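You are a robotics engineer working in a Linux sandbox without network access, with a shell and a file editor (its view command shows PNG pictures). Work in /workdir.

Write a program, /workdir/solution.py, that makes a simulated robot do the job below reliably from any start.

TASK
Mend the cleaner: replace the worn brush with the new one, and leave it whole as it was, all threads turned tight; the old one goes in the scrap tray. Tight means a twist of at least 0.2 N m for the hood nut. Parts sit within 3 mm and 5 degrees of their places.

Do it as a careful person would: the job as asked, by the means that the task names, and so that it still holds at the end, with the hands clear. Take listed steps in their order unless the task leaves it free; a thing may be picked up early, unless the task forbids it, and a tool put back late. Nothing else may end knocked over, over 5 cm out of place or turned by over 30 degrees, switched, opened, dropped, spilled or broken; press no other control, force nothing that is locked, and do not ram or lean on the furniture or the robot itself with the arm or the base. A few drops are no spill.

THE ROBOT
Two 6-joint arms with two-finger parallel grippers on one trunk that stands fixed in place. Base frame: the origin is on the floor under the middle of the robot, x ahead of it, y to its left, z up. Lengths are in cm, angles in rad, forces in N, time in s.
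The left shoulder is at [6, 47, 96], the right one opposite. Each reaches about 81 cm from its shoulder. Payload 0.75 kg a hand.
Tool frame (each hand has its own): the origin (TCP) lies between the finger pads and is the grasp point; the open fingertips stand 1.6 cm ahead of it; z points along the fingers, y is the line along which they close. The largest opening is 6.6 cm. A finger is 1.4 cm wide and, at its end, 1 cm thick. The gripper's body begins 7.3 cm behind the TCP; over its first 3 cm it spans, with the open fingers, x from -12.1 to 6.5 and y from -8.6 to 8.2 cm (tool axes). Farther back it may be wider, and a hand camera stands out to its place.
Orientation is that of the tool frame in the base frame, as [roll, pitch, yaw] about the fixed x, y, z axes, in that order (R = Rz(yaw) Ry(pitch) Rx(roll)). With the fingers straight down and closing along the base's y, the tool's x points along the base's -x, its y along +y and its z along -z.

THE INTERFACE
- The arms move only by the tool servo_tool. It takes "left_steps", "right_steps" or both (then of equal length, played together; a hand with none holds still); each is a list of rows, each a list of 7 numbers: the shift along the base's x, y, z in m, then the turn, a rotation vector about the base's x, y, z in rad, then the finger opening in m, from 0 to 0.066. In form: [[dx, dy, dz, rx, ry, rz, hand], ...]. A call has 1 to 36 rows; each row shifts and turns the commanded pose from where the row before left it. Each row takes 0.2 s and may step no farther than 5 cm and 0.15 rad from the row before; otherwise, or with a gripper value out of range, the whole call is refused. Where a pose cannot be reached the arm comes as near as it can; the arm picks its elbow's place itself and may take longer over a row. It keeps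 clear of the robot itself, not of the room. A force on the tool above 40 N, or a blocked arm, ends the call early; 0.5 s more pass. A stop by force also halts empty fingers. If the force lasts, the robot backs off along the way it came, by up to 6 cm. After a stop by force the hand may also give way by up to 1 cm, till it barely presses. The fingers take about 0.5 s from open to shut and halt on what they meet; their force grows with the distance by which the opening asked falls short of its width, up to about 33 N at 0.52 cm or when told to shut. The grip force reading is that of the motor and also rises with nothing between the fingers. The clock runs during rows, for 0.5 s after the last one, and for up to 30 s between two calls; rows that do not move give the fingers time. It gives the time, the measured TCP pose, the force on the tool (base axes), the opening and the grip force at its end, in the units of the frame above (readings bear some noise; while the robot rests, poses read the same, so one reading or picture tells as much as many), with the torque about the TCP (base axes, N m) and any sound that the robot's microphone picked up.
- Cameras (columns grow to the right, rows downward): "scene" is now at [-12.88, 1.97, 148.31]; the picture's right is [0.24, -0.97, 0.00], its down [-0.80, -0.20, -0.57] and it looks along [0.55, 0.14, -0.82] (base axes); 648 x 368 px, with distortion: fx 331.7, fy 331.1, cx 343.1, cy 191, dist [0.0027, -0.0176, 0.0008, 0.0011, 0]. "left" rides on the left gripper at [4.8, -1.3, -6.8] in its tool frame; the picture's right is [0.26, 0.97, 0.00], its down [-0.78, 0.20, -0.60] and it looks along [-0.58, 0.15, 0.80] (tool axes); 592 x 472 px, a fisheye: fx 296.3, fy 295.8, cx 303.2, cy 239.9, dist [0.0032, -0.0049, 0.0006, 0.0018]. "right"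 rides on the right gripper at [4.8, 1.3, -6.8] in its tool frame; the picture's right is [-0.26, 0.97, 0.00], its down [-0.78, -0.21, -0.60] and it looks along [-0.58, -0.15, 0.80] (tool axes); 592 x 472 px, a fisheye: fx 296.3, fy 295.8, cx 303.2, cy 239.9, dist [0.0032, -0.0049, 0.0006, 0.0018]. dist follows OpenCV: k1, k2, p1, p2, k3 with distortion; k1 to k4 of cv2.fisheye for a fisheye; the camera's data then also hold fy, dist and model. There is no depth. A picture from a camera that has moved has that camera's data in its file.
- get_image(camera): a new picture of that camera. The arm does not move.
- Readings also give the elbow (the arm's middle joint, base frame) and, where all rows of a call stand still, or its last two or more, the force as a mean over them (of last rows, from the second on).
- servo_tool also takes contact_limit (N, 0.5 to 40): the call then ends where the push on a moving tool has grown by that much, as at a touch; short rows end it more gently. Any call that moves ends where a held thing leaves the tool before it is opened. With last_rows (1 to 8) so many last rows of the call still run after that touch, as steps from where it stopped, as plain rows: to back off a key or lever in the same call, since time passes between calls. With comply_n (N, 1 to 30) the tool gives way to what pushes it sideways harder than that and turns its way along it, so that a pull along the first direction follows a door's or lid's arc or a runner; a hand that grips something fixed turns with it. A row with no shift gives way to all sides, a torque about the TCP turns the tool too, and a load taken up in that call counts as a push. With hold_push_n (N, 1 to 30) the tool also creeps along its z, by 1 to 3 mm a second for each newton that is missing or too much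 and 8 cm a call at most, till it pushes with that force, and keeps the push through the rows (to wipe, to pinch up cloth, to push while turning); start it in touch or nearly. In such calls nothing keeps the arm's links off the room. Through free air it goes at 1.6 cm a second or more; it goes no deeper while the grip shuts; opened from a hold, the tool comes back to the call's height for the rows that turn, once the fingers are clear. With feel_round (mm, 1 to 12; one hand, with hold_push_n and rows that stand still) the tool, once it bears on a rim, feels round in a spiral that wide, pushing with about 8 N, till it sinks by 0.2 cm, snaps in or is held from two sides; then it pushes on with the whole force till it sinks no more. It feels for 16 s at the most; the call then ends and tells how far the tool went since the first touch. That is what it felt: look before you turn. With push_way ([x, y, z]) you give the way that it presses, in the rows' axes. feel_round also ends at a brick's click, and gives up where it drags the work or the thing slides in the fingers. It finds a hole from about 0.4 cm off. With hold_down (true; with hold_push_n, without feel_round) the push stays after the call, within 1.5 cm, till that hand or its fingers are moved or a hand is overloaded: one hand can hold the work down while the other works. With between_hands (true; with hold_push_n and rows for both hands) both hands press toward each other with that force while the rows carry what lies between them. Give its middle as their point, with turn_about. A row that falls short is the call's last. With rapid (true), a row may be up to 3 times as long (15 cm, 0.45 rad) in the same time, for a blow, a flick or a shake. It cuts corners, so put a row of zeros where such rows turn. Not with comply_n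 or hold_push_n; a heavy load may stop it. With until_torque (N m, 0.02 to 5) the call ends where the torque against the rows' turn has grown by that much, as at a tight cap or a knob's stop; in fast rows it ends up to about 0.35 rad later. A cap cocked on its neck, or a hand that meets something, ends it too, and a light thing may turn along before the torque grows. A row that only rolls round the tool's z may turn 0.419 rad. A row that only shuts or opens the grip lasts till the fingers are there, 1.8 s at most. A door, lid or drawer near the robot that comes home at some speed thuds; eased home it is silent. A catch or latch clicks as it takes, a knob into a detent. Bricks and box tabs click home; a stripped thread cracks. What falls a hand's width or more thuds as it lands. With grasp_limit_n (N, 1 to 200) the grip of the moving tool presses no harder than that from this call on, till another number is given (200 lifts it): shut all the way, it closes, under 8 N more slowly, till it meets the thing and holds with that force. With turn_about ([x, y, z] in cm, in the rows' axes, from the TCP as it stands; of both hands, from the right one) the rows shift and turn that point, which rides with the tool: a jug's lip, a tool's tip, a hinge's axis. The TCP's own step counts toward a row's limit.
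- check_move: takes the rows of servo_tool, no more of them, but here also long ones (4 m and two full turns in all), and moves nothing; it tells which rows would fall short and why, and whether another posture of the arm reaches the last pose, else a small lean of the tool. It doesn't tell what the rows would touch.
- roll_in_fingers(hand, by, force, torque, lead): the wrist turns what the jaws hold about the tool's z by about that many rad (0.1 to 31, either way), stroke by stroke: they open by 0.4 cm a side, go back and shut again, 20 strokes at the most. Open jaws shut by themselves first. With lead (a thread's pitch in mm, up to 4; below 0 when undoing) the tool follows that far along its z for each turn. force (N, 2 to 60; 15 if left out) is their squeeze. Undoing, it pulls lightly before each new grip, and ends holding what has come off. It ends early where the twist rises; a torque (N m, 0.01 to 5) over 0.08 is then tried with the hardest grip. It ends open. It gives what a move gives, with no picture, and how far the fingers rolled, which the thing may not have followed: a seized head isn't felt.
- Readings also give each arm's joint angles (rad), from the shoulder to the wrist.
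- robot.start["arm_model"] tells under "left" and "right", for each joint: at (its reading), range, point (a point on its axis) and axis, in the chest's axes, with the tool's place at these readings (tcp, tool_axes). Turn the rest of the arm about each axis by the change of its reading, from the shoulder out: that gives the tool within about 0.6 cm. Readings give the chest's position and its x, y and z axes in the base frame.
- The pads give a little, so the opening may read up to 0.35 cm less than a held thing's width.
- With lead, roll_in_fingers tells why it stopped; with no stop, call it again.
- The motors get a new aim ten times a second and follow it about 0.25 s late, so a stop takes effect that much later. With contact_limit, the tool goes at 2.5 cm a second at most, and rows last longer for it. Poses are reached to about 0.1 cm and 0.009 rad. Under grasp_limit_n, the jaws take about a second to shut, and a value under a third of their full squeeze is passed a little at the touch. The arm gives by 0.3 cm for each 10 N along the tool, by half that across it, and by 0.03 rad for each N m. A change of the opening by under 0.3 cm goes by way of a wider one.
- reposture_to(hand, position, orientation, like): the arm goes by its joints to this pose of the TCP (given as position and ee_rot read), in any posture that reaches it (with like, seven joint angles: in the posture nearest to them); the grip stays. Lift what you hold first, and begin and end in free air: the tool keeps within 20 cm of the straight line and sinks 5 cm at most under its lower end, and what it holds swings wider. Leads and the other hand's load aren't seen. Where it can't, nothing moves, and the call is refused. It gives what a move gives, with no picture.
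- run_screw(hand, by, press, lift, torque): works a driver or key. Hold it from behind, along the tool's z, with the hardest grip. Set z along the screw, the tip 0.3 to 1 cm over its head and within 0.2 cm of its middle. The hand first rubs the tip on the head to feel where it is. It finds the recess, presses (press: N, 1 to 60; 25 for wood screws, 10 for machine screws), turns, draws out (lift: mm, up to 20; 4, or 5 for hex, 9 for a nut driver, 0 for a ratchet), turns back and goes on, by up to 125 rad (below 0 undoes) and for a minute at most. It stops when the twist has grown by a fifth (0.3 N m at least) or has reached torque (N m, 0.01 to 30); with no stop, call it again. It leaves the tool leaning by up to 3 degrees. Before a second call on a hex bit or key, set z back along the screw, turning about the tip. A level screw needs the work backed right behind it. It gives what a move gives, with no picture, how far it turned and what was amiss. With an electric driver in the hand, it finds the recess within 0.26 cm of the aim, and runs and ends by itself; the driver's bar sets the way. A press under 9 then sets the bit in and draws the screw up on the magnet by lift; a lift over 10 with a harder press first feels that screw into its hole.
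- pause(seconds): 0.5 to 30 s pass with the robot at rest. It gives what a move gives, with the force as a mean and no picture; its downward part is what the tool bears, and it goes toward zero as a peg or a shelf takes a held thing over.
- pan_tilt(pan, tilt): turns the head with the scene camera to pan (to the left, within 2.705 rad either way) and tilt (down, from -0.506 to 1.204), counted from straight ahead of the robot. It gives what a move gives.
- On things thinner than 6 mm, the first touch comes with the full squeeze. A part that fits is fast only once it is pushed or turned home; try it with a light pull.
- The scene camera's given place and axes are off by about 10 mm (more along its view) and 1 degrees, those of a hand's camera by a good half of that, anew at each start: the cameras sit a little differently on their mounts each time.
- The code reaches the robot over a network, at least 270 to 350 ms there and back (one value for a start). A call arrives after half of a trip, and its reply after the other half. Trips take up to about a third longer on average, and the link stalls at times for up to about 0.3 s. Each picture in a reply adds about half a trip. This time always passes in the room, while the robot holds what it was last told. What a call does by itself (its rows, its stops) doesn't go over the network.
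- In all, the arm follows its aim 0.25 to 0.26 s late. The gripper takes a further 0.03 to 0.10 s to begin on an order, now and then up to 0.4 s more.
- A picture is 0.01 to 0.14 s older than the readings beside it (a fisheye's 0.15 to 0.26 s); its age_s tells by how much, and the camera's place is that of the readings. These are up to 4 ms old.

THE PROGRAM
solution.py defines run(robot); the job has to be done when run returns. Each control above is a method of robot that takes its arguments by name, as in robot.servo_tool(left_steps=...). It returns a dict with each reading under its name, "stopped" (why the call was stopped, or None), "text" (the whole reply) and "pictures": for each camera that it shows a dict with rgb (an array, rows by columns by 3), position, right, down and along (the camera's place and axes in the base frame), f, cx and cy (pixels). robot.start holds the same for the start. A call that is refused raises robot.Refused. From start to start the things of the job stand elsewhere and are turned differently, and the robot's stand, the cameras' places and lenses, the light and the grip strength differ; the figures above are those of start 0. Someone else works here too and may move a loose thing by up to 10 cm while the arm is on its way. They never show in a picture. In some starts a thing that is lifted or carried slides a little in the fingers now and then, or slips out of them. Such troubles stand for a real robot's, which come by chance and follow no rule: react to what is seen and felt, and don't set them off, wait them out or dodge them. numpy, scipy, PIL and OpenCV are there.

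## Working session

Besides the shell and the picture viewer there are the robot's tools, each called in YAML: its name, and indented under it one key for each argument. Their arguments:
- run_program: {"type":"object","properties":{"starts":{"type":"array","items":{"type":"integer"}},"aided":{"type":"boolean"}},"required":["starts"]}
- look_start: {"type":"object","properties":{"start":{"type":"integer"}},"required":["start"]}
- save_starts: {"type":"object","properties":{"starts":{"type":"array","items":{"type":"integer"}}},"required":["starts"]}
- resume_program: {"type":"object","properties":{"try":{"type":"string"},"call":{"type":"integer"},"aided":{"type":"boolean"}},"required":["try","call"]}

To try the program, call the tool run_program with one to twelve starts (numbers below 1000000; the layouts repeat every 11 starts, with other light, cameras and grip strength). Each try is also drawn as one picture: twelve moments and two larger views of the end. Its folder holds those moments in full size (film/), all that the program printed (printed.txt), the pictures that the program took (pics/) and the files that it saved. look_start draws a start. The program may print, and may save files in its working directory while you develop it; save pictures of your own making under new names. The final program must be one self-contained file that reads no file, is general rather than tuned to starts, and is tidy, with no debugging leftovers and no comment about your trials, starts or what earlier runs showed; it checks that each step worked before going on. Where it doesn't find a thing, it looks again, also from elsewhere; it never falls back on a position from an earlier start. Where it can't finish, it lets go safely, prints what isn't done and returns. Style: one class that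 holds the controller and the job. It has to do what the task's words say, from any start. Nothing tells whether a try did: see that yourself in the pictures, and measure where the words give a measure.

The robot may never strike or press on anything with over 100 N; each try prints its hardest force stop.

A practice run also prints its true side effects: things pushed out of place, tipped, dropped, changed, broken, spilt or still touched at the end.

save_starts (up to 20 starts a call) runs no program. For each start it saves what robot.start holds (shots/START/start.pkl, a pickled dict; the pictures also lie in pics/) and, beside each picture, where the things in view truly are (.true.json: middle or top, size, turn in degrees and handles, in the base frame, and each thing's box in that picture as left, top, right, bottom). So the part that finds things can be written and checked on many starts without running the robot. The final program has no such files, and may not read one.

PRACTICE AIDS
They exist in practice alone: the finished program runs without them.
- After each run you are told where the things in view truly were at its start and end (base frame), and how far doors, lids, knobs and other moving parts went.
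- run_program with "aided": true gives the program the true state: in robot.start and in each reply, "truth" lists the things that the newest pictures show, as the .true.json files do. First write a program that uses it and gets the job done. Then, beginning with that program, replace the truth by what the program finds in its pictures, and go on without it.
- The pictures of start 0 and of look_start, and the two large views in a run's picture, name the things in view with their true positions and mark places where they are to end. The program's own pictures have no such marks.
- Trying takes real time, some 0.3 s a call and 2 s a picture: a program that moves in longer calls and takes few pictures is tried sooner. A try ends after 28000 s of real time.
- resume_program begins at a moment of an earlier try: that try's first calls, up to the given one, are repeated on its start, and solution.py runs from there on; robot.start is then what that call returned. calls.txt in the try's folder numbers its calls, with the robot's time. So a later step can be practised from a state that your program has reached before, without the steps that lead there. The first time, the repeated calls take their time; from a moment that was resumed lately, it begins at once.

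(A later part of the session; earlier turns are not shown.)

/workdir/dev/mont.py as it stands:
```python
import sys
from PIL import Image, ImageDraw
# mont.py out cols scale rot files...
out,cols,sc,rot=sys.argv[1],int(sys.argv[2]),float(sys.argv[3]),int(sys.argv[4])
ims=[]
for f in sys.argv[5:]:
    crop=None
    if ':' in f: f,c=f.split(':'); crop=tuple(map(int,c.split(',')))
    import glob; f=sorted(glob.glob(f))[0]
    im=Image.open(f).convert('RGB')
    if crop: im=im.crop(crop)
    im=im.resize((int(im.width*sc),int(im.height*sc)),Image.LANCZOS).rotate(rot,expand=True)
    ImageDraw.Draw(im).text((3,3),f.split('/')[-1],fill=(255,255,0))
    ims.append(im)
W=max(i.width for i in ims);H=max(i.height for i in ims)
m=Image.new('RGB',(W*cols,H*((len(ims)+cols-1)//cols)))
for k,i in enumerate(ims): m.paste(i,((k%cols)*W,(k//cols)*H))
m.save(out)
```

```bash
cd /workdir/dev; cat dbg.py; echo ------; cat x_tip.py; echo ------; cat t_tip.py; echo -----; cat off.py; cat ed.py; cat t_spot.py; cat x_scen.py
```

```text
import os
os.environ.setdefault('OMP_NUM_THREADS','1')
import sys, json, pickle, time, traceback, functools, warnings
from mender import *
import mender
np.set_printoptions(precision=2, suppress=True, linewidth=220)
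CFG=json.load(open('/workdir/dev/cfg.json')) if os.path.exists('/workdir/dev/cfg.json') else {}
class Proxy:
    def __init__(s,r): s._r=r; s.calls=0; s.start=r.start; s.Refused=r.Refused; s.truth={}; s.on=None
    def __getattr__(s,n):
        f=getattr(s._r,n)
        def g(*a,**k):
            s.calls+=1; out=f(*a,**k)
            if s.on: s.on(n,k,out)
            return out
        return g
def xyz(p,inv_ok=False): return np.r_[p[:3,3],np.degrees(np.arctan2(p[1,0],p[0,0]) if abs(p[2,2])>.5 else np.arctan2(p[1,2],p[0,2])),np.degrees(np.arccos(min(1,abs(p[2,2]))) if p[2,2]>-.9 or not inv_ok else np.arccos(p[2,2].clip(-1,1)))]
def overlay(m,pic,name):
    im=cv2.resize((255*(pic['rgb'][...,::-1]/255.)**0.8).astype(np.uint8),None,fx=1.5,fy=1.5,interpolation=cv2.INTER_CUBIC)
    sc=m.screens(pic)
    for t in m.things:
        if not t.place: continue
        P=m.world_pose(t,pic); pts=m.visible_edges(pic,t,P,sc)[0]
        if not len(pts): continue
        for u in project(pic,apply(inv(pic['pose'])@P,pts)):
            q=(u+.5)*1.5-.5; cv2.circle(im,(int(q[0]*16),int(q[1]*16)),14,{'hand':(255,0,255),'bench':(0,255,255),'astray':(0,128,255)}.get(t.place,(0,255,0)),-1,cv2.LINE_AA,4)
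    cv2.imwrite(name,im,[cv2.IMWRITE_JPEG_QUALITY,80])
class Dbg(Mender):
    depth=0; lastpic=None; step=0
    def __init__(s,robot):
        s.logf=open('log.txt','w'); os.makedirs('ov',exist_ok=True); p=Proxy(robot); p.on=s.on_call; s.seen={}
        if CFG.get('resume') and '/ov/' in CFG['resume']:
            import off; m,pic=off.load(CFG['resume']); s.__dict__.update(m.__dict__); p.calls=pic['n']; s.robot=p; s.reading=robot.start if 't' in robot.start else s.reading
        elif CFG.get('resume'):
            d=pickle.load(open(CFG['resume'],'rb')); p.calls=d.pop('calls'); p.start=d.pop('start'); s.__dict__.update(d); s.robot=p
            for t in s.things: vars(t).update(PARTS[t.kind])
        else: super().__init__(p)
    def say(s,*a): print(f"[{s.robot.calls:4d} {s.reading['t']:6.1f}]"+'  '*s.depth,*a,file=s.logf,flush=True)
    def on_call(s,n,k,out):
        snd=[l for l in out.get('text','').split('\n') if any(w in l.lower() for w in('sound','thud','click','crack','heard'))]
        if out.get('stopped') or snd: s.say('!!',n,out.get('stopped'),snd)
        if CFG.get('truth'):
            seen={}
            for t in out.get('truth') or []:
                if 'centre' not in t or t['name'] in('leaflet','hold-down bar'): continue
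                c=np.array(t['centre'],float); nm=t['name']
                if nm=='brush hood' and not hasattr(s,'W'): s.W=inv(upright(*np.round(c[:2],1),74,np.pi/4))
                if hasattr(s,'W'): seen.setdefault(nm,[]).append((*np.round(apply(s.W,c),2).tolist(),round((t['yaw']+135+180)%360-180,1),t.get('tilt')))
            for nm,v in seen.items():
                if s.seen.get(nm)!=v and 'solar' not in nm and not(s.held and s.held.kind.split()[-1] in nm and not CFG.get('truth')>1): s.say('   TRUE',nm,v)
                s.seen[nm]=v
    def state(s): return {k:v for k,v in s.__dict__.items() if k not in('robot','logf','lastpic','depth')}
    def ckpt(s):
        d=s.state(); d['calls']=s.robot.calls; d['start']={k:v for k,v in s.robot.start.items() if k!='pictures'}; pickle.dump(d,open(f'ck{s.step:02d}_{s.robot.calls}.pkl','wb')); s.say('== step',s.step)
    def take_picture(s,camera='left'):
        pic=super().take_picture(camera); pic['n']=s.robot.calls
        if CFG.get('pkl',1):
            d=s.state(); d['pic']={k:v for k,v in pic.items() if k not in('tone','rgb')}; d['png']=cv2.imencode('.png',pic['rgb'])[1]
            d['things']=[{k:v for k,v in vars(t).items() if k!='pieces'} for t in s.things]; d['held']=[t is s.held for t in s.things]
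            for k in('base','hood','guard','bridge','nuts','brushes','new_brush','tray','worn_brush'): d.pop(k)
            pickle.dump(d,open(f"ov/{pic['n']:04d}.pkl",'wb'))
        return pic
    def look(s,*a,**k):
        h=s.hand; pic=super().look(*a,**k); d=between(h,s.hand)
        s.say('look m=%.2f'%pic['match'],'hand',xyz(s.hand),'corr',d[:3],'%.1fdeg'%np.degrees(norm(d[3:])),*(['held m=%.2f'%s.held.match,s.held.pose[:3,3],np.degrees(between(DOWN,s.held.pose)[3:]) if not s.held.round else np.degrees(s.held.pose[:2,2]),'at',xyz(s.world_pose(s.held))] if s.held else []))
        overlay(s,pic,f"ov/{pic['n']:04d}.jpg"); return pic
    def spot(s,thing,pic,*a,**k):
        r=super().spot(thing,pic,*a,**k); s.say('spot',thing.kind,r,thing.place,'m=%.2f'%getattr(thing,'match',0),xyz(thing.pose,True)); overlay(s,pic,f"ov/{pic['n']:04d}.jpg"); return r
    def try_at(s,thing,place,pose,pic):
        r=super().try_at(thing,place,pose,pic)
        if r>.6 and thing.fallen or r<.75 and not thing.fallen: s.say('try',thing.kind,place,'m=%.2f'%r,xyz(thing.pose))
        return r
    def fit_cleaner(s,pic,*a,**k):
        r=super().fit_cleaner(pic,*a,**k)
        if k or pic['model']!='fisheye': s.say('fitc m=%.2f'%pic['match'],pic['pose'][:3,3]); overlay(s,pic,f"ov/{pic['n']:04d}.jpg")
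        return r
    def search(s,*a,**k):
        t=time.process_time(); r=super().search(*a,**k); s.say('search',len(r),xyz(r[0]) if r else None,'%.1fs'%(time.process_time()-t)); return r
    def follow(s,path,free=True):
        try: super().follow(path,free)
        finally:
            G=s.kinematics(path[-1])[0]; s.say('move' if free else 'push',len(path),xyz(G),'err',between(G,s.hand)[:3],'dq',1e3*(s.joints-path[-1]),'F',np.array(s.reading['left_force']),'gap',s.reading['left_finger_gap'])
    def roll(s,angle,*a,**k):
        r=super().roll(angle,*a,**k); s.say('roll',angle,k,'->%.3f'%s.joints[5],xyz(s.hand),'twist %.2f'%s.twist(),'gap',s.reading['left_finger_gap']); return r
    def set_fingers(s,o,*k):
        super().set_fingers(o,*k); s.say('fingers',o,k,s.reading['left_finger_gap'],s.reading['left_finger_force'],xyz(s.hand))
    def comes_off(s,nut,grip):
        z=s.hand[2,3]; r=super().comes_off(nut,grip); s.say('pull',r,'rise %.2f'%(s.hand[2,3]-z),'F',s.reading['left_force']); return r
    drop_at=None; carried=0
    def note(s,thing,place,pose):
        if place=='hand' and s.held is None and CFG.get('drop'):
            if not hasattr(s,'rng'): s.rng=np.random.default_rng(int(abs(s.robot.start['left_position'][0]*1e4+s.mount[0,3]*1e6))+CFG.get('seed',0))
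            p=CFG['drop'].get(thing.kind,CFG['drop'].get('all',0))
            s.drop_at=s.rng.uniform(*CFG.get('span',(1,40))) if s.rng.random()<p and getattr(thing,'dropped_in',None)!=s.step else None; s.carried=0
        if place=='hand' and s.held is None and CFG.get('fling'):
            if not hasattr(s,'rng'): s.rng=np.random.default_rng(int(abs(s.robot.start['left_position'][0]*1e4+s.mount[0,3]*1e6))+CFG.get('seed',0))
            s.fling=s.rng.random()<CFG['fling'].get(thing.kind,CFG['fling'].get('all',0)) and getattr(thing,'dropped_in',None)!=s.step and not (thing.kind=='nut' and s.step>11 and thing.place=='cleaner')
        super().note(thing,place,pose)
    fling=False
    def rise(s):
        super().rise()
        if s.held and s.fling:
            s.fling=False; t=s.held; t.dropped_in=s.step; h=s.hand; a=s.rng.uniform(0,2*np.pi); d=s.rng.uniform(0,CFG.get('kick',3))
            tilt=s.rng.normal(0,.1,2)*(t.kind!='hood' or .4)
            try: s.glide(moved(h,np.r_[d*np.cos(a),d*np.sin(a),0,tilt,0]),free=False)
            except RuntimeError: pass
            s.say('DROP',t.kind,'after %.1f'%d,'at',xyz(s.world_pose(t)))
            s.set_fingers(t.width+1); s.set_fingers(0); s.held=None; s.glide(h,free=False); s.held=t
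            raise RuntimeError(f'the {t.kind} left the fingers')
    def send(s,commands,**k):
        if s.held and s.drop_at is not None:
            p=s.forward(s.command)[0][:3,3]
            for i,c in enumerate(commands):
                q=s.forward(c)[0][:3,3]; s.carried+=norm(q-p)*(i>0); p=q
                if s.carried>s.drop_at and 0<i<len(commands)-3:
                    s.drop_at=None; rows=[]; s.held.dropped_in=s.step
                    for j,s.command in enumerate(commands[max(0,0):i+3]):
                        aim=s.aim_for(s.command); st,s.aim=between(s.aim,aim),aim
                        rows.append([*(st[:3]/100).tolist(),*st[3:].tolist(),min(6.6,s.held.width+.5)/100 if j>=i else 0.])
                    for f in range(0,len(rows),36): s.reading=s.robot.servo_tool(left_steps=rows[f:f+36])
                    s.say('DROP',s.held.kind,'after %.1f'%s.carried,'at',xyz(s.kinematics(commands[i])[0]@s.held.pose)); s.set_fingers(0); return False
        return super().send(commands,**k)
    def steps(s):
        def wrap(i,f):
            def g(*a):
                if s.began!=i: s.began=s.step=i; s.ckpt()
                return f(*a)
            return g
        s.began=-1
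        return [(d,wrap(i,f),*a) for i,(d,f,*a) in enumerate(super().steps())][s.step:CFG.get('until',99)]
    def withdraw(s):
        s.say('== withdraw'); super().withdraw()
def traced(name):
    def g(s,*a,**k):
        s.say('>',name,*[x.kind for x in a if hasattr(x,'kind')]); s.depth+=1
        try: r=getattr(super(Dbg,s),name)(*a,**k)
        finally: s.depth-=1
        if name=='calibrate_camera': s.say('mount',s.mount[:3,3],cv2.Rodrigues(s.mount[:3,:3])[0].ravel().round(4).tolist())
        if name.startswith('sight'): s.say('stand',r,xyz(inv(s.stand)))
        if name=='tell_worn_brush': s.say('worn',xyz(s.worn_brush.home))
        return r
    setattr(Dbg,name,g)
for n in 'make_room drag park calibrate_camera sight_cleaner_from_head sight_cleaner_from_hand scene_view find plan_parking pick put_down scrap align fit_on unscrew start_thread tell_worn_brush tighten turn_tight'.split():
    if hasattr(Mender,n): traced(n)
def run(robot):
    t=time.time(); m=Dbg(robot)
    def shout(x): m.say('MISHAP' if x.startswith('Try') else 'SAYS',x); print(x[:150])
    mender.print=shout
    try:
        if CFG.get('exp'):
            import importlib; importlib.import_module(CFG['exp']).go(m)
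        else: m.mend()
    except Exception as e:
        m.say(traceback.format_exc()); print('FAILED at step',m.step,repr(e))
    print('calls',m.robot.calls,'t',m.reading['t'],'real %.0f'%(time.time()-t),'cpu %.0f'%time.process_time())
------
from dbg import *
def hands(point,way):
    return [upright(*point, np.arctan2(way[1], way[0]) + yaw) @ DOWN @ frame((-0.4, 0, -FINGERTIP)) for yaw in (0,np.pi)]
def push(m,pivot,way,back,height,angle,slide):
    axis=np.cross(UP,way); contact=pivot-back*way+height*UP; base=contact-1.7*way
    m.set_fingers(3.0)
    t0=m.plainest(hands(base,way),3.0,None,skew=.9); m.say('touch',xyz(t0))
    m.travel(frame(3*UP)@t0); m.look(); m.settle(t0,.15,.2)
    path=[m.joints]; pts=[contact-d*way for d in (1.5,1.2,.9,.7,.5)]
    for a in np.linspace(0,angle,int(angle/.05)):
        pts.append(pivot+apply(frame(turn=axis*a),contact-pivot)+way*(a*slide-.3))
    for k,p in enumerate(pts): path.append(m.joints_for(frame(p-base)@t0,path[-1]))
    m.follow(path[1:],free=False); m.look()
    m.rise(); m.look()
def roll_up(m,pivot,way,s,press,angle):
    axis=np.cross(UP,way); arm=-s*way+5.2*UP
    m.set_fingers(4.0)
    base=pivot+arm+.5*way
    t0=m.plainest(hands(base+UP,way),4.0,None,skew=.9); m.say('touch',xyz(t0)); t0=frame(-UP)@t0
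    m.travel(frame(3*UP)@t0); m.look(); m.settle(frame(.8*UP)@t0,.15,.3)
    pts=[arm+d*UP for d in np.arange(.5,-press,-.3)]
    for a in np.linspace(0,angle,int(angle/.06)):
        pts.append(apply(frame(turn=axis*a),arm-press*UP))
    pts+=[pts[-1]+k*(.15*way+.5*UP) for k in range(1,10)]
    path=[m.joints]
    for p in pts: path.append(m.joints_for(frame(p-arm)@t0,path[-1]))
    if CFG.get('split'):
        m.follow(path[1:15],free=False); m.look()
        for i in range(15,len(path),4): m.follow(path[i:i+4],free=False); m.look()
    else: m.follow(path[1:],free=False); m.look()
    m.rise(); m.look()
def knock(m):
    h=m.hood
    if h.pose[1,3]>10.5: m.persist(m.bring,h,m.park)
    P=h.pose; way=P[:3,1]*np.sign(P[1,1])
    push(m,P[:3,3]*[1,1,0]+2.6*way,way,5.2,5.4,.8,1.0)
    g=frame(P[:3,3]*[1,1,0]+2.6*way,np.cross(UP,way)*QUARTER)@frame(-P[:3,3]*[1,1,0]-2.6*way)@P
    m.note(h,'astray',g); h.fallen=True
def go(m):
    steps=m.steps()
    for s in steps[:5]: m.persist(*s[1:])
    h=m.hood
    h.tilts=[(0,0),(-QUARTER,0),(QUARTER,0)]
    for slide in CFG['trials'][::1 if m.robot.start['left_position'][1]%.02<.01 else -1]:
        if abs(h.pose[2,2])>.9: knock(m)
        m.find(h); m.say('lying',xyz(h.pose),h.pose[:3,2])
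        if abs(h.pose[2,2])>.5: continue
        P=h.pose
        if P[1,2]<0: P=P@frame((0,0,6.1),(np.pi,0,0))
        way=-unit(P[:3,2]*[1,1,0]); pivot=P[:3,3]*[1,1,0]
        m.say('== tip',slide)
        roll_up(m,pivot,way,*slide)
        h.fallen=True
        m.find(h); m.say('after',xyz(h.pose),h.pose[:3,2]); print('slide',slide,xyz(h.pose))
------
import os; os.environ['OMP_NUM_THREADS']='1'
import time,glob
from off import *
np.set_printoptions(precision=2,suppress=True,linewidth=200)
class M(Mender):
    def solve(self, goal, joints):
        for _ in range(60):
            pose, jacobian = self.kinematics(joints)
            error = between(pose, goal)
            if norm(error) < 1e-4:
                return joints if np.all((self.limits.T - joints) * [[-1], [1]] > 0.05) else None
            step = np.linalg.solve(jacobian, error)
            joints = joints + step / max(1, np.abs(step[:5]).max() / 0.2)
            joints[2] = max(joints[2], 0.1)
            if joints[4]<0: joints[3:]+=[np.pi,-2*joints[4],np.pi]
            joints[3:] = (joints[3:] + np.pi) % (2 * np.pi) - np.pi
        return None
for run in sorted(glob.glob('/workdir/runs/041_start*'))[:11]:
    ck=glob.glob(run+'/ck10_*.pkl')
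    if not ck: continue
    n=int(ck[0].split('_')[-1][:-4]); f=[p for p in sorted(glob.glob(run+'/ov/*.pkl')) if int(p[-8:-4])>n][0]
    m,pic=load(f,M); h=m.hood
    if run.endswith('163'): print(m.limits.T)
    MID=frame(3.05*UP); res=[]
    for gy in (0,np.pi):
        grip=MID@frame(turn=(QUARTER,0,0))@inv(MID)@m.grip_pose(h,gy)
        m.note(h,'hand',inv(grip)); obs=m.obstacles(); t0=time.time(); ok=[]
        places=list(islice(m.parking_places(h),0,200,5))
        for tilt,place,yaw in product((.4,-.4),places,np.arange(24)*np.pi/12):
            pose=frame(.7*UP)@place@upright(yaw=yaw)@resting(h,(tilt,0)); hand=m.hand_for(pose)
            if -hand[2,2]<.25 or hand[1,2]>-.2 or not np.allclose(m.within_reach(hand),hand): continue
            if least_gap([placed(h.pieces[0],pose)],obs)<1.5 or m.room(hand,OPEN,obs)<.3: continue
            qs=[m.solve(m.within_reach(g),m.joints) for g in (frame(-1.2*UP)@hand,m.at_safe_height(hand))]
            if all(q is not None and q[4]>LEAST_BEND and abs(q[5])<2.7 for q in qs): ok.append((abs(qs[0][3]),place[:2,3],np.degrees(yaw_of(pose)),*qs))
        print(run[-3:],int(run[-3:])%11,apply(m.stand,m.pivots[1]),len(ok),'%.0fs'%(time.time()-t0),'min:',*(min(ok,key=lambda o:o[0])[1:] if ok else []),'| first:',*(ok[0][1:] if ok else []))
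-----
import sys,pickle,glob; sys.path.insert(0,'/workdir/dev')
from mender import *
from dbg import overlay,xyz
def load(f,cls=Mender):
    d=pickle.load(open(f,'rb')); m=cls.__new__(cls); pic=d.pop('pic'); pic['rgb']=cv2.imdecode(d.pop('png'),1); pic['tone']=np.sqrt(pic['rgb'].astype(np.float32)/255+.01)
    th=[SimpleNamespace(**{**t,**PARTS[t['kind']]}) for t in d['things']]; held=[t for t,h in zip(th,d['held']) if h]
    m.__dict__.update(d); m.things=th; m.held=held[0] if held else None
    m.base,m.hood,m.guard,m.bridge=th[:4]; m.nuts=th[4:6]; m.brushes=th[6:8]; m.new_brush,m.tray=th[8:10]
    for t in th:
        if not hasattr(t,'prior'): t.prior=t.pose
        if not hasattr(t,'fallen'): t.fallen=False
    m.worn_brush=next((t for t in th if t.kind=='worn brush'),None)
    pic.setdefault('cast',np.zeros(3,np.float32))
    if not hasattr(m,'casts'): m.casts={'left':pic['cast'],'scene':pic['cast']}
    if not hasattr(m,'foreign'): m.foreign=np.zeros(len(BENCH),bool)
    return m,pic
import re
class Ed:
    def __init__(s,f='/workdir/dev/body.py'): s.f=f; s.t=open(f).read()
    def rep(s,a,b):
        assert s.t.count(a)==1,(s.t.count(a),a); s.t=s.t.replace(a,b)
    def meth(s,name,new):
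        m=re.search(r'(    @staticmethod\n|    @property\n)?    def %s\(.*?(?=\n    (?:def |@|# ----)|\n\n\ndef |\Z)'%name,s.t,re.S); assert m,name
        s.t=s.t[:m.start()]+(new.strip('\n')+'\n' if new else '')+s.t[m.end()+(0 if new else 1):]
    def save(s): open(s.f,'w').write(s.t)
import os; os.environ['OMP_NUM_THREADS']='1'
import sys,time
from off import *
np.set_printoptions(precision=2,suppress=True,linewidth=200)
V=int(os.environ.get('V',1))
class M(Mender):
    def try_at(s,thing,place,pose,pic):
        a=xyz(pose); r=super().try_at(thing,place,pose,pic); (r>.55 or V>1) and not Q and print('   try',place,a,'->',xyz(thing.pose,1),'m=%.2f'%r); return r
    def search(s,*a,**k):
        t=time.process_time(); r=super().search(*a,**k); V>1 and print('   search',len(r),'%.1fs'%(time.process_time()-t)); return r
def go(run,call,idx,out,fallen=True):
    m,pic=load(f'/workdir/runs/{run}/ov/{call:04d}.pkl',M)
    t=m.things[idx]
    if fallen: t.place=None; t.fallen=True; m.held=None
    t0=time.process_time()
    if pic['model']=='fisheye': m.look(picture=pic)
    else: m.fit_cleaner(pic, spread(1.2, 1.2, 1.2, 0.015, 0.015, 0.015), 3)
    global Q; Q=True
    for o in m.things:
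        if o.place in LOOSE and o is not t: m.spot(o,pic,False)
    Q=False
    r=m.spot(t,pic)
    cv2.imwrite(out.replace('.jpg','c.png'),np.nan_to_num(m.colours(pic,t)[t.colour]*255,nan=100))
    print(run,call,t.kind,r,t.place,xyz(t.pose,1),'m=%.2f'%t.match,'cleaner m=%.2f'%pic['match'],'%.1fs'%(time.process_time()-t0))
    if r:
        t0=time.process_time(); g=m.choose_grip(t,t.pose)
        print('  grip',None if g is None else (xyz(t.pose@g@DOWN), 'room %.2f'%m.room(t.pose@g,t.width+1.6,m.obstacles(t))),'%.1fs'%(time.process_time()-t0))
    overlay(m,pic,out); return m,pic,t
if __name__=='__main__':
    for i,a in enumerate(sys.argv[1:]):
        r,c,k=a.split(':'); go(r,int(c),int(k),f'/tmp/o{i}.jpg')
from dbg import *
def release(m,t,pose,lean=0.0,height=None):
    hand=m.hand_for(pose)
    if lean: hand=frame(hand[:3,3],(lean,0,0))@frame(-hand[:3,3])@hand
    for h in np.arange(height or 0.5,12,0.5):
        g=m.within_reach(frame(UP*h)@hand)
        if m.room(g,t.width+1.6,m.obstacles(t))>0.4 and apply(g@t.pose,corners_of(t))[:,2].min()>0.2: break
    m.travel(frame(UP*3)@g); m.look(); m.settle(g,.2,.3); m.say('RELEASE',t.kind,xyz(m.world_pose(t)))
    m.set_fingers(t.width+1.6); m.note(t,None,m.world_pose(t)); m.rise()
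def awkward(m,t,rng):
    obs=m.obstacles(t); edge=BENCH[m.free,1].max()
    for _ in range(150):
        a=rng.uniform(0,2*np.pi); d=rng.uniform(4,12)
        p=upright(t.pose[0,3]+d*np.cos(a),t.pose[1,3]+d*np.sin(a),0,yaw_of(t.pose)+rng.uniform(-.2,.2))
        own=placed(t.pieces[0],p); c=own['corners']
        if least_gap([own],obs)<0.4 or c[:,1].max()>edge-2 or c[:,0].max()>27 or c[:,0].min()<-25 or m.foreign[KDTree(BENCH).query(c)[1]].any(): continue
        g=m.choose_grip(t,p)
        if g is None or (t is m.hood and g[2,3]>6): return p
def go(m):
    steps=m.steps()
    for s in steps[:7]: m.persist(*s[1:])
    rng=np.random.default_rng(int(abs(m.mount[0,3]*1e6)))
    order=list(rng.permutation(['bridge','guard','hood','nut','brush']))
    for name in order:
        t={'nut':m.nuts[0],'brush':m.new_brush}.get(name) or getattr(m,name)
        m.say('== scenario',name)
        try:
            if t.round:
                p=t.pose.copy(); m.persist(m.pick,t)
                p=m.choose_turn(islice(m.parking_places(t),0,200,5))
                release(m,t,p,lean=-0.9 if name=='brush' else -1.0,height=2.0)
            else:
                p=awkward(m,t,rng)
                if p is None: m.say('SCEN none',name); continue
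                m.persist(m.pick,t); release(m,t,p)
            n=m.robot.calls; m.persist(m.bring,t,m.park); m.say('SCEN ok',name,m.robot.calls-n); print('scen ok',name,m.robot.calls-n)
        except (RuntimeError,m.robot.Refused) as e:
            m.say('SCEN FAIL',name,e); print('scen FAIL',name,e); m.persist(m.recover)
    m.persist(m.withdraw)
```

```bash
cd /workdir; ls runs | tail -32; ls runs/046_start114 runs/046_start114/ov | head -40
```

```text
043_start178
043_start179
043_start180
043_start181
043_start182
043_start183
043_start184
043_start185
043_start186
044_start178
045_start178
046_start110
046_start114
046_start122
046_start124
046_start125
046_start129
046_start132
046_start139
046_start140
046_start168
046_start171
046_start310
047_start129
048_start8
049_start8
050_start8
051_start8
052_start8
053_start19
053_start30
053_start41
runs/046_start114:
calls.txt
ck00_0.pkl
ck01_21.pkl
ck02_103.pkl
ck03_184.pkl
ck04_204.pkl
film
film.png
log.txt
ov
pics
printed.txt
solution.py

runs/046_start114/ov:
0004.pkl
0006.pkl
0008.pkl
0010.pkl
0011.jpg
0011.pkl
0013.jpg
0013.pkl
0015.jpg
0015.pkl
0017.jpg
0017.pkl
0019.jpg
0019.pkl
0021.jpg
0021.pkl
0024.jpg
0024.pkl
0032.jpg
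0032.pkl
0040.jpg
0040.pkl
0048.jpg
0048.pkl
```

```bash
cd /workdir; echo '{"truth":1}' > dev/cfg.json; dev/sl 046_start114 204 300 200 | grep -vE "search|try " | head -70; cat runs/046_start114/printed.txt | head -20; python3 dev/mont.py /tmp/m.png 2 0.7 0 runs/046_start114/ov/0216.jpg runs/046_start114/ov/0218.jpg runs/046_start129/ov/0328.jpg runs/049_start8/ov/0233.jpg
```

```text
[204 507.0] look m=0.50 hand [20.23 4.91 15.81 179.91 4.99] corr [0. 0. 0.] 0.0deg
[204 507.0] spot guard True bench m=0.97 [20.03 4.76 0.17 0.03 0.07]
[204 507.0] == step 4
[204 507.0] > pick hood
[205 509.5] fingers 6.800000000000001 () 6.56 0.1 [20.29 5.04 15.8 -179.99 4.76]
[206 513.0] move 9 [0.35 0.03 16.2 -180. 1.34] err [-0. 0.04 -0.89] F [19.8 -15.6 -0.4] gap 6.56
[207 515.4] move 3 [0.35 0. 13.2 -180. 0. ] err [0.08 0.15 -0.42] F [15.9 -13.1 -0.5] gap 6.56
[208 515.4] look m=0.84 hand [0.34 0.12 12.73 179.85 0.56] corr [-0.09 -0.02 -0.05] 0.2deg
[209 518.8] move 4 [0.42 -0.08 9.87 179.93 0.03] err [-0.07 0.15 -0.24] F [3.9 -3.8 -3.2] gap 6.56
[210 521.1] move 3 [0.42 -0.08 9.87 179.93 0.03] err [0.07 0.01 0.17] F [10.4 -8.7 0.1] gap 6.56
[211 521.1] TRUE brush hood [(-0.0, -0.14, 7.4, 0.0, 0)]
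[211 523.1] fingers 0 (10,) 5.2 9.9 [0.48 -0.1 10.16 -179.9 0.05]
[212 523.1] !! servo_tool stopped in row 13 (left hand): the held thing left the tool; the commanded pose is now the measured one []
[212 523.1] TRUE fitted brush [(1.63, 0.07, 6.7, 0.0, 0)]
[212 523.1] TRUE bearing bridge [(-0.07, -0.07, 9.7, 0.0, 0)]
[212 526.5] push 9 [0.48 -0.09 20.5 -179.76 5.12] err [-0.16 0.01 -0.1 ] F [14.2 -11.7 2.1] gap 3.19
[212 526.5] MISHAP Trying again: the hood left the fingers.
[214 528.9] fingers 3.04 () 2.99 0.0 [0.33 -0.07 20.67 -179.93 5.12]
[214 528.9] > pick hood
[215 530.1] fingers 6.800000000000001 () 6.6 0.0 [0.33 -0.07 20.67 -179.93 5.12]
[215 530.1] > find hood
[216 530.1] look m=0.09 hand [0.33 -0.07 20.67 -179.93 5.12] corr [0. 0. 0.] 0.0deg
[216 530.1] spot guard True bench m=0.94 [19.87 4.68 0.07 -0.09 0.07]
[216 530.1] spot nut True bench m=0.93 [16.86 10.67 0.02 0. 0.02]
[216 530.1] spot nut True bench m=0.91 [21.81 10.7 0.03 -0. 0.04]
[216 530.1] spot brush True bench m=0.90 [-6.04 9.35 -0.03 -0.03 0.07]
[216 530.1] spot tray True bench m=0.50 [-18.03 6.69 -0.13 91.57 0.24]
[216 530.1] spot hood True astray m=0.86 [-0.05 0.74 5.74 -0.3 26.98]
[217 546.5] move 3 [-0.1 -0.54 19.43 -179.97 5.22] err [0.05 0.02 -0.37] F [7. -5.8 -1.6] gap 6.6
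[218 546.5] look m=0.50 hand [-0.04 -0.49 19.05 -179.73 4.62] corr [0. 0.02 -0.01] 0.1deg
[218 546.5] spot hood True astray m=0.81 [0.01 0.77 5.73 -0.26 26.95]
[219 570.6] move 13 [-1.42 -2.86 22.7 150.65 49.08] err [-0.11 -0.07 0.58] F [-0.7 0.5 -1. ] gap 6.6
[220 573.8] move 7 [-1.4 -2.94 14.51 152.03 46.75] err [-0.06 0.01 0.16] F [1.2 -2.3 -1.8] gap 6.6
[221 573.8] TRUE worn brush [(-1.77, 0.07, 6.7, 1.0, 0)]
[221 573.8] look m=0.36 hand [-1.46 -2.93 14.66 152.37 46.78] corr [0. 0. 0.] 0.0deg
[221 573.8] spot hood True astray m=0.79 [0.06 0.71 5.89 -0.41 26.4 ]
[222 597.1] move 6 [-1.3 -2.75 14.14 152.69 46.33] err [0.01 0.03 0.22] F [-1.4 1.3 -0.4] gap 6.6
[223 600.0] move 6 [-1.18 -1.85 11.59 153.23 45.86] err [-0.08 -0.07 0.28] F [5.2 -6.9 0.2] gap 6.6
[224 602.6] move 5 [-1.18 -1.85 11.59 153.23 45.86] err [0.02 0.03 0.1 ] F [5. -7.2 -1. ] gap 6.6
[225 602.6] TRUE brush hood [(-0.14, -0.85, 8.8, 0.0, 25)]
[225 604.3] fingers 0 (10,) 5.85 8.6 [-1.19 -1.8 11.88 153.56 45.75]
[226 605.3] fingers 0 (10,) 5.85 7.8 [-1.19 -1.82 11.94 153.66 45.75]
[226 605.3] MISHAP Trying again: the fingers missed the hood.
[227 605.3] TRUE brush hood [(-0.14, -0.85, 8.9, 0.0, 25)]
[228 606.5] TRUE brush hood [(-0.14, -0.71, 8.7, 0.0, 26)]
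[228 607.5] fingers 7.449999999999999 () 6.63 0.0 [-1.2 -1.82 11.92 153.77 45.7 ]
[229 611.0] push 9 [-1.2 -1.73 22.21 153.18 46.33] err [0.11 0.08 0.18] F [-5. 7.4 -2.6] gap 6.63
[229 611.0] > pick hood
[229 611.0] > find hood
[230 615.0] move 12 [0.02 -0.53 19.55 -179.97 5.38] err [0.1 -0.01 0.51] F [6.7 -5.9 2. ] gap 6.63
[231 615.0] look m=0.66 hand [0.12 -0.55 20.07 -180. 5.96] corr [-0. -0.01 0.01] 0.0deg
[231 615.0] spot hood True astray m=0.80 [0. 0.78 5.68 -0.18 27.11]
[232 637.5] move 13 [-1.43 -2.89 22.74 150.46 49.26] err [-0.01 0.1 -0.28] F [-5.3 7.7 -3.6] gap 6.63
[233 640.7] move 7 [-1.41 -2.96 14.46 151.89 46.88] err [-0.19 -0.01 -0.27] F [9.9 -14.5 -1.5] gap 6.63
[234 640.7] look m=0.25 hand [-1.6 -2.98 14.19 151.35 46.95] corr [0. 0. 0.] 0.0deg
[234 640.7] spot hood True astray m=0.73 [-0.02 0.81 5.83 -0.12 26.82]
[235 666.0] move 6 [-1.38 -2.71 14.07 152.52 46.43] err [0. -0.08 0.43] F [4.7 -9. 0.2] gap 6.63
[236 668.9] move 6 [-1.38 -2.71 14.07 152.52 46.43] err [-0.04 -0.01 0.25] F [-8.5 10.7 -1.3] gap 6.63
[237 672.0] move 6 [-1.27 -1.79 11.5 153.08 45.95] err [-0.01 0.02 0. ] F [7.7 -12.5 -1.9] gap 6.63
[238 673.4] fingers 0 (10,) 6.05 8.8 [-1.29 -1.66 11.22 153.05 46.03]
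[239 673.4] TRUE brush hood [(-0.14, -0.71, 8.7, 0.0, 25)]
[239 674.4] fingers 0 (10,) 6.05 7.9 [-1.29 -1.68 11.33 153.16 46.02]
[239 674.4] MISHAP Trying again: the fingers missed the hood.
[241 675.6] TRUE brush hood [(-0.14, -0.71, 8.7, 0.0, 26)]
[241 676.8] fingers 7.67 () 6.57 0.1 [-1.31 -1.59 11.24 153.14 45.89]
[242 680.5] push 10 [-1.31 -1.51 22.26 152.55 46.44] err [0.1 0.05 -0.05] F [-5.8 8.8 -2. ] gap 6.57
[242 680.5] > pick hood
[242 680.5] > find hood
[243 684.6] move 12 [-0.06 -0.46 19.5 -179.97 5.11] err [0.02 -0.07 0.39] F [0.2 -0.2 -0.5] gap 6.57
[244 684.6] look m=0.50 hand [-0.02 -0.52 19.89 -179.76 5.59] corr [0.03 0.01 -0.01] 0.0deg
Trying again: the hood left the fingers.
Trying again: the fingers missed the hood.
Trying again: the fingers missed the hood.
Trying again: the fingers missed the hood.
Stopped: the fingers missed the hood. Not done: take off the hood; take off the bridge; tell the worn brush from the good one; put the worn brush in t
calls 268 t 801.7 real 1254 cpu 230
```

View /tmp/m.png

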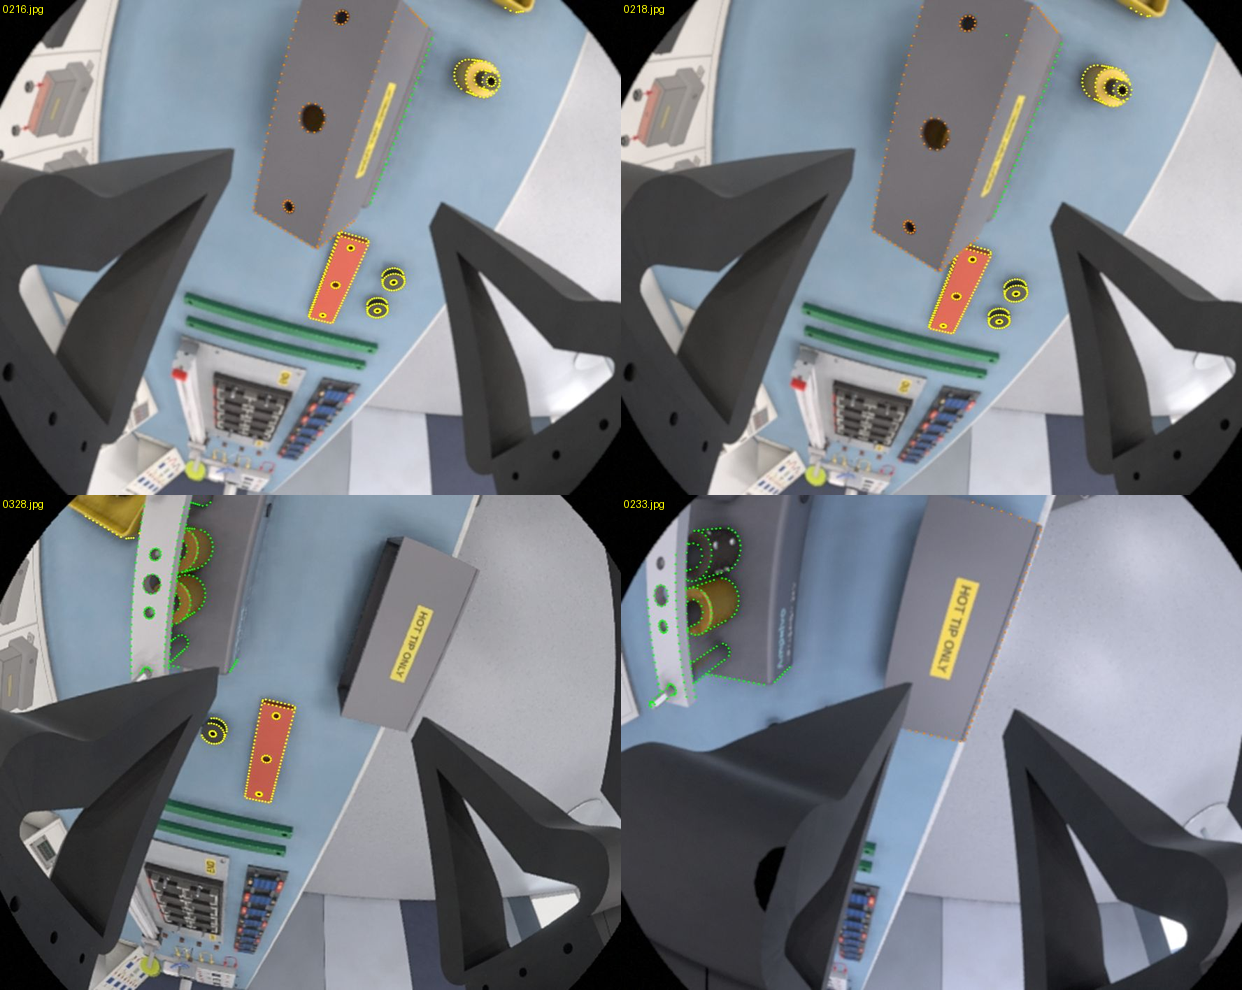

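```bash
cd /workdir; dev/sl 046_start140 395 420 200 | grep -vE "search|try " | head -40; python3 dev/mont.py /tmp/m.png 2 0.7 0 runs/046_start140/ov/0406.jpg runs/046_start140/ov/0408.jpg; cat dev/t_drag.py
```

```text
[395 914.6] move 8 [18.48 8.6 3.63 179.9 0.04] err [0.02 -0.08 0.36] F [-11.8 3.4 -0.1] gap 4.74
[396 914.6] look m=0.50 hand [18.5 8.52 4. 179.92 0.07] corr [0. 0. 0.] 0.0deg
[396 914.6] spot guard True bench m=0.96 [18.1 8.75 -0.07 -0.03 0.05]
[397 917.9] move 3 [18.45 8.75 2.94 179.97 0.05] err [-0.09 0.03 0.21] F [0.7 -0.9 -1.1] gap 4.74
[398 920.4] move 3 [18.45 8.75 1.68 179.97 0.05] err [0.06 0.07 0.12] F [-1.8 0.6 -2.2] gap 4.74
[399 920.4] TRUE splash guard [(18.17, 8.56, 0.4, 0.0, 0)]
[399 922.6] fingers 0 (10,) 3.17 9.3 [18.52 8.72 1.99 -179.93 0.23]
[400 926.7] push 12 [18.52 8.72 16.68 -179.93 0.23] err [-0.05 -0.02 -0.19] F [0.6 -0.3 -1.8] gap 3.17
[401 926.7] look m=0.50 hand [18.47 8.7 16.49 -179.94 0.26] corr [0. 0. 0.] 0.0deg held m=0.89 [0.32 0. 1.92] [0.05 -0.16 0.1 ] at [18.15 8.71 14.56 -0.04 0.34]
[401 926.7] > fit_on guard
[402 926.7] !! servo_tool stopped in row 13 (left hand): the held thing left the tool; the commanded pose is now the measured one []
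[402 930.8] move 9 [0.32 0.04 16.54 -179.88 1.32] err [0.02 -0.09 0.18] F [-12.8 9. -3.8] gap 1.98
[402 930.8] MISHAP Trying again: the guard left the fingers.
[404 933.5] fingers 1.6 () 1.61 0.0 [0.29 -0.1 16.73 179.95 1.26]
[404 933.5] > pick guard
[405 934.7] fingers 4.800000000000001 () 4.79 0.1 [0.29 -0.1 16.73 179.95 1.26]
[405 934.7] > find guard
[406 934.7] look m=0.87 hand [0.22 -0.08 16.73 179.97 1.22] corr [-0.07 0.02 0. ] 0.1deg
[406 934.7] spot nut True bench m=0.50 [-17.31 8.75 0.06 -0. 0.04]
[406 934.7] spot nut True bench m=0.90 [15.85 2.8 0.01 -15. 0.04]
[406 934.7] spot worn brush True bench m=0.50 [-7.73 -9.48 0.45 49.77 0.22]
[406 934.7] spot tray True bench m=0.57 [-7.96 -9.3 0.17 -115.01 0.31]
[406 934.7] spot guard True astray m=0.94 [0.42 -13.04 1.11 8.58 10.74]
[407 941.8] move 10 [0.41 -12.37 15.97 -178.76 36.45] err [-0.22 0.07 -0.31] F [-5.6 4.7 -2.2] gap 4.79
[408 941.8] look m=0.53 hand [0.2 -12.3 15.67 -178.49 36.23] corr [0.01 -0.01 0.01] 0.0deg
[408 941.8] spot guard True astray m=0.86 [0.42 -12.85 1.29 7.69 10.87]
[408 941.8] > make_room guard
[408 941.8] > drag guard
[408 941.8] MISHAP Trying again: the hand has no room at the guard.
[410 951.4] fingers 4.800000000000001 () 4.79 0.1 [0.2 -12.34 15.75 -178.48 36.35]
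[411 954.1] push 5 [0.2 -12.3 20.05 -178.33 38.71] err [-0.06 0.07 -0.55] F [0.3 0.9 -3.8] gap 4.79
[411 954.1] > pick guard
[411 954.1] > find guard
[412 956.3] push 3 [0.13 -12.22 20.44 -178.39 38.71] err [-0.05 0.06 -0.49] F [-0.1 0.7 -1.5] gap 4.79
[413 958.8] move 4 [0.41 -12.17 15.97 -178.8 35.84] err [0.12 -0.18 0.51] F [-17.7 14.9 -1.5] gap 4.79
[414 958.8] look m=0.77 hand [0.51 -12.35 16.47 -179.04 36.03] corr [-0.01 0. -0.01] 0.0deg
[414 958.8] spot guard True astray m=0.85 [0.45 -12.88 1.32 7.61 11.16]
[414 958.8] > make_room guard
[414 958.8] > drag guard
[414 958.8] MISHAP Trying again: the hand has no room at the guard.
import os; os.environ['OMP_NUM_THREADS']='1'
import time
from off import *
np.set_printoptions(precision=2,suppress=True,linewidth=200)
def test(m,t,pose=None):
    if pose is not None: m.note(t,'bench',pose)
    t0=time.time(); g=m.choose_grip(t,t.pose)
    if g is not None: print(t.kind,xyz(t.pose),'grip',xyz(m.within_reach(t.pose@g)),'room %.2f'%m.room(m.within_reach(t.pose@g),t.width+1.6,m.obstacles(t))); return
    top=top_of(t); level=t.pose if t.round else upright(*top[:2],0,yaw_of(t.pose))
    try:
        o,touch,press,shift=m.plan_drag(t,level); print(t.kind,xyz(t.pose),'DRAG open %.1f'%o,xyz(m.within_reach(touch)),press,shift,'%.1fs'%(time.time()-t0))
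    except RuntimeError as e: print(t.kind,xyz(t.pose),'FAIL','%.1fs'%(time.time()-t0))
m,pic=load('/workdir/runs/029_start132/ov/0302.pkl'); test(m,m.bridge)
m,pic=load('/workdir/runs/029_start132/ov/0316.pkl'); test(m,m.bridge)
for p in [(-17,-9,0,0),(-17,-11,0,.4),(-17,-11,0,-.4),(0,-8,0,0),(0,-6,0,0.1),(18,-5,0,0),(20,-10,0,0),(18,-2,0,.5),(0,5.6,0,0),(-17,1.3,0,0),(12,0,0,1.57),(10,-7,0,.3)]: test(m,m.bridge,upright(*p))
m,pic=load('/workdir/runs/029_start110/ov/0303.pkl'); test(m,m.bridge)
m,pic=load('/workdir/runs/029_start110/ov/0344.pkl')
for p in [(0,6.85,0,0),(3,6.85,0,0),(5.6,6.85,0,0),(-3.8,7.26,0,.09),(0,7.5,0,0),(0,-7,0,0),(0,-9,0,0),(-8,14,0,0),(-6,11,0,.3)]: test(m,m.hood,upright(*p))
```

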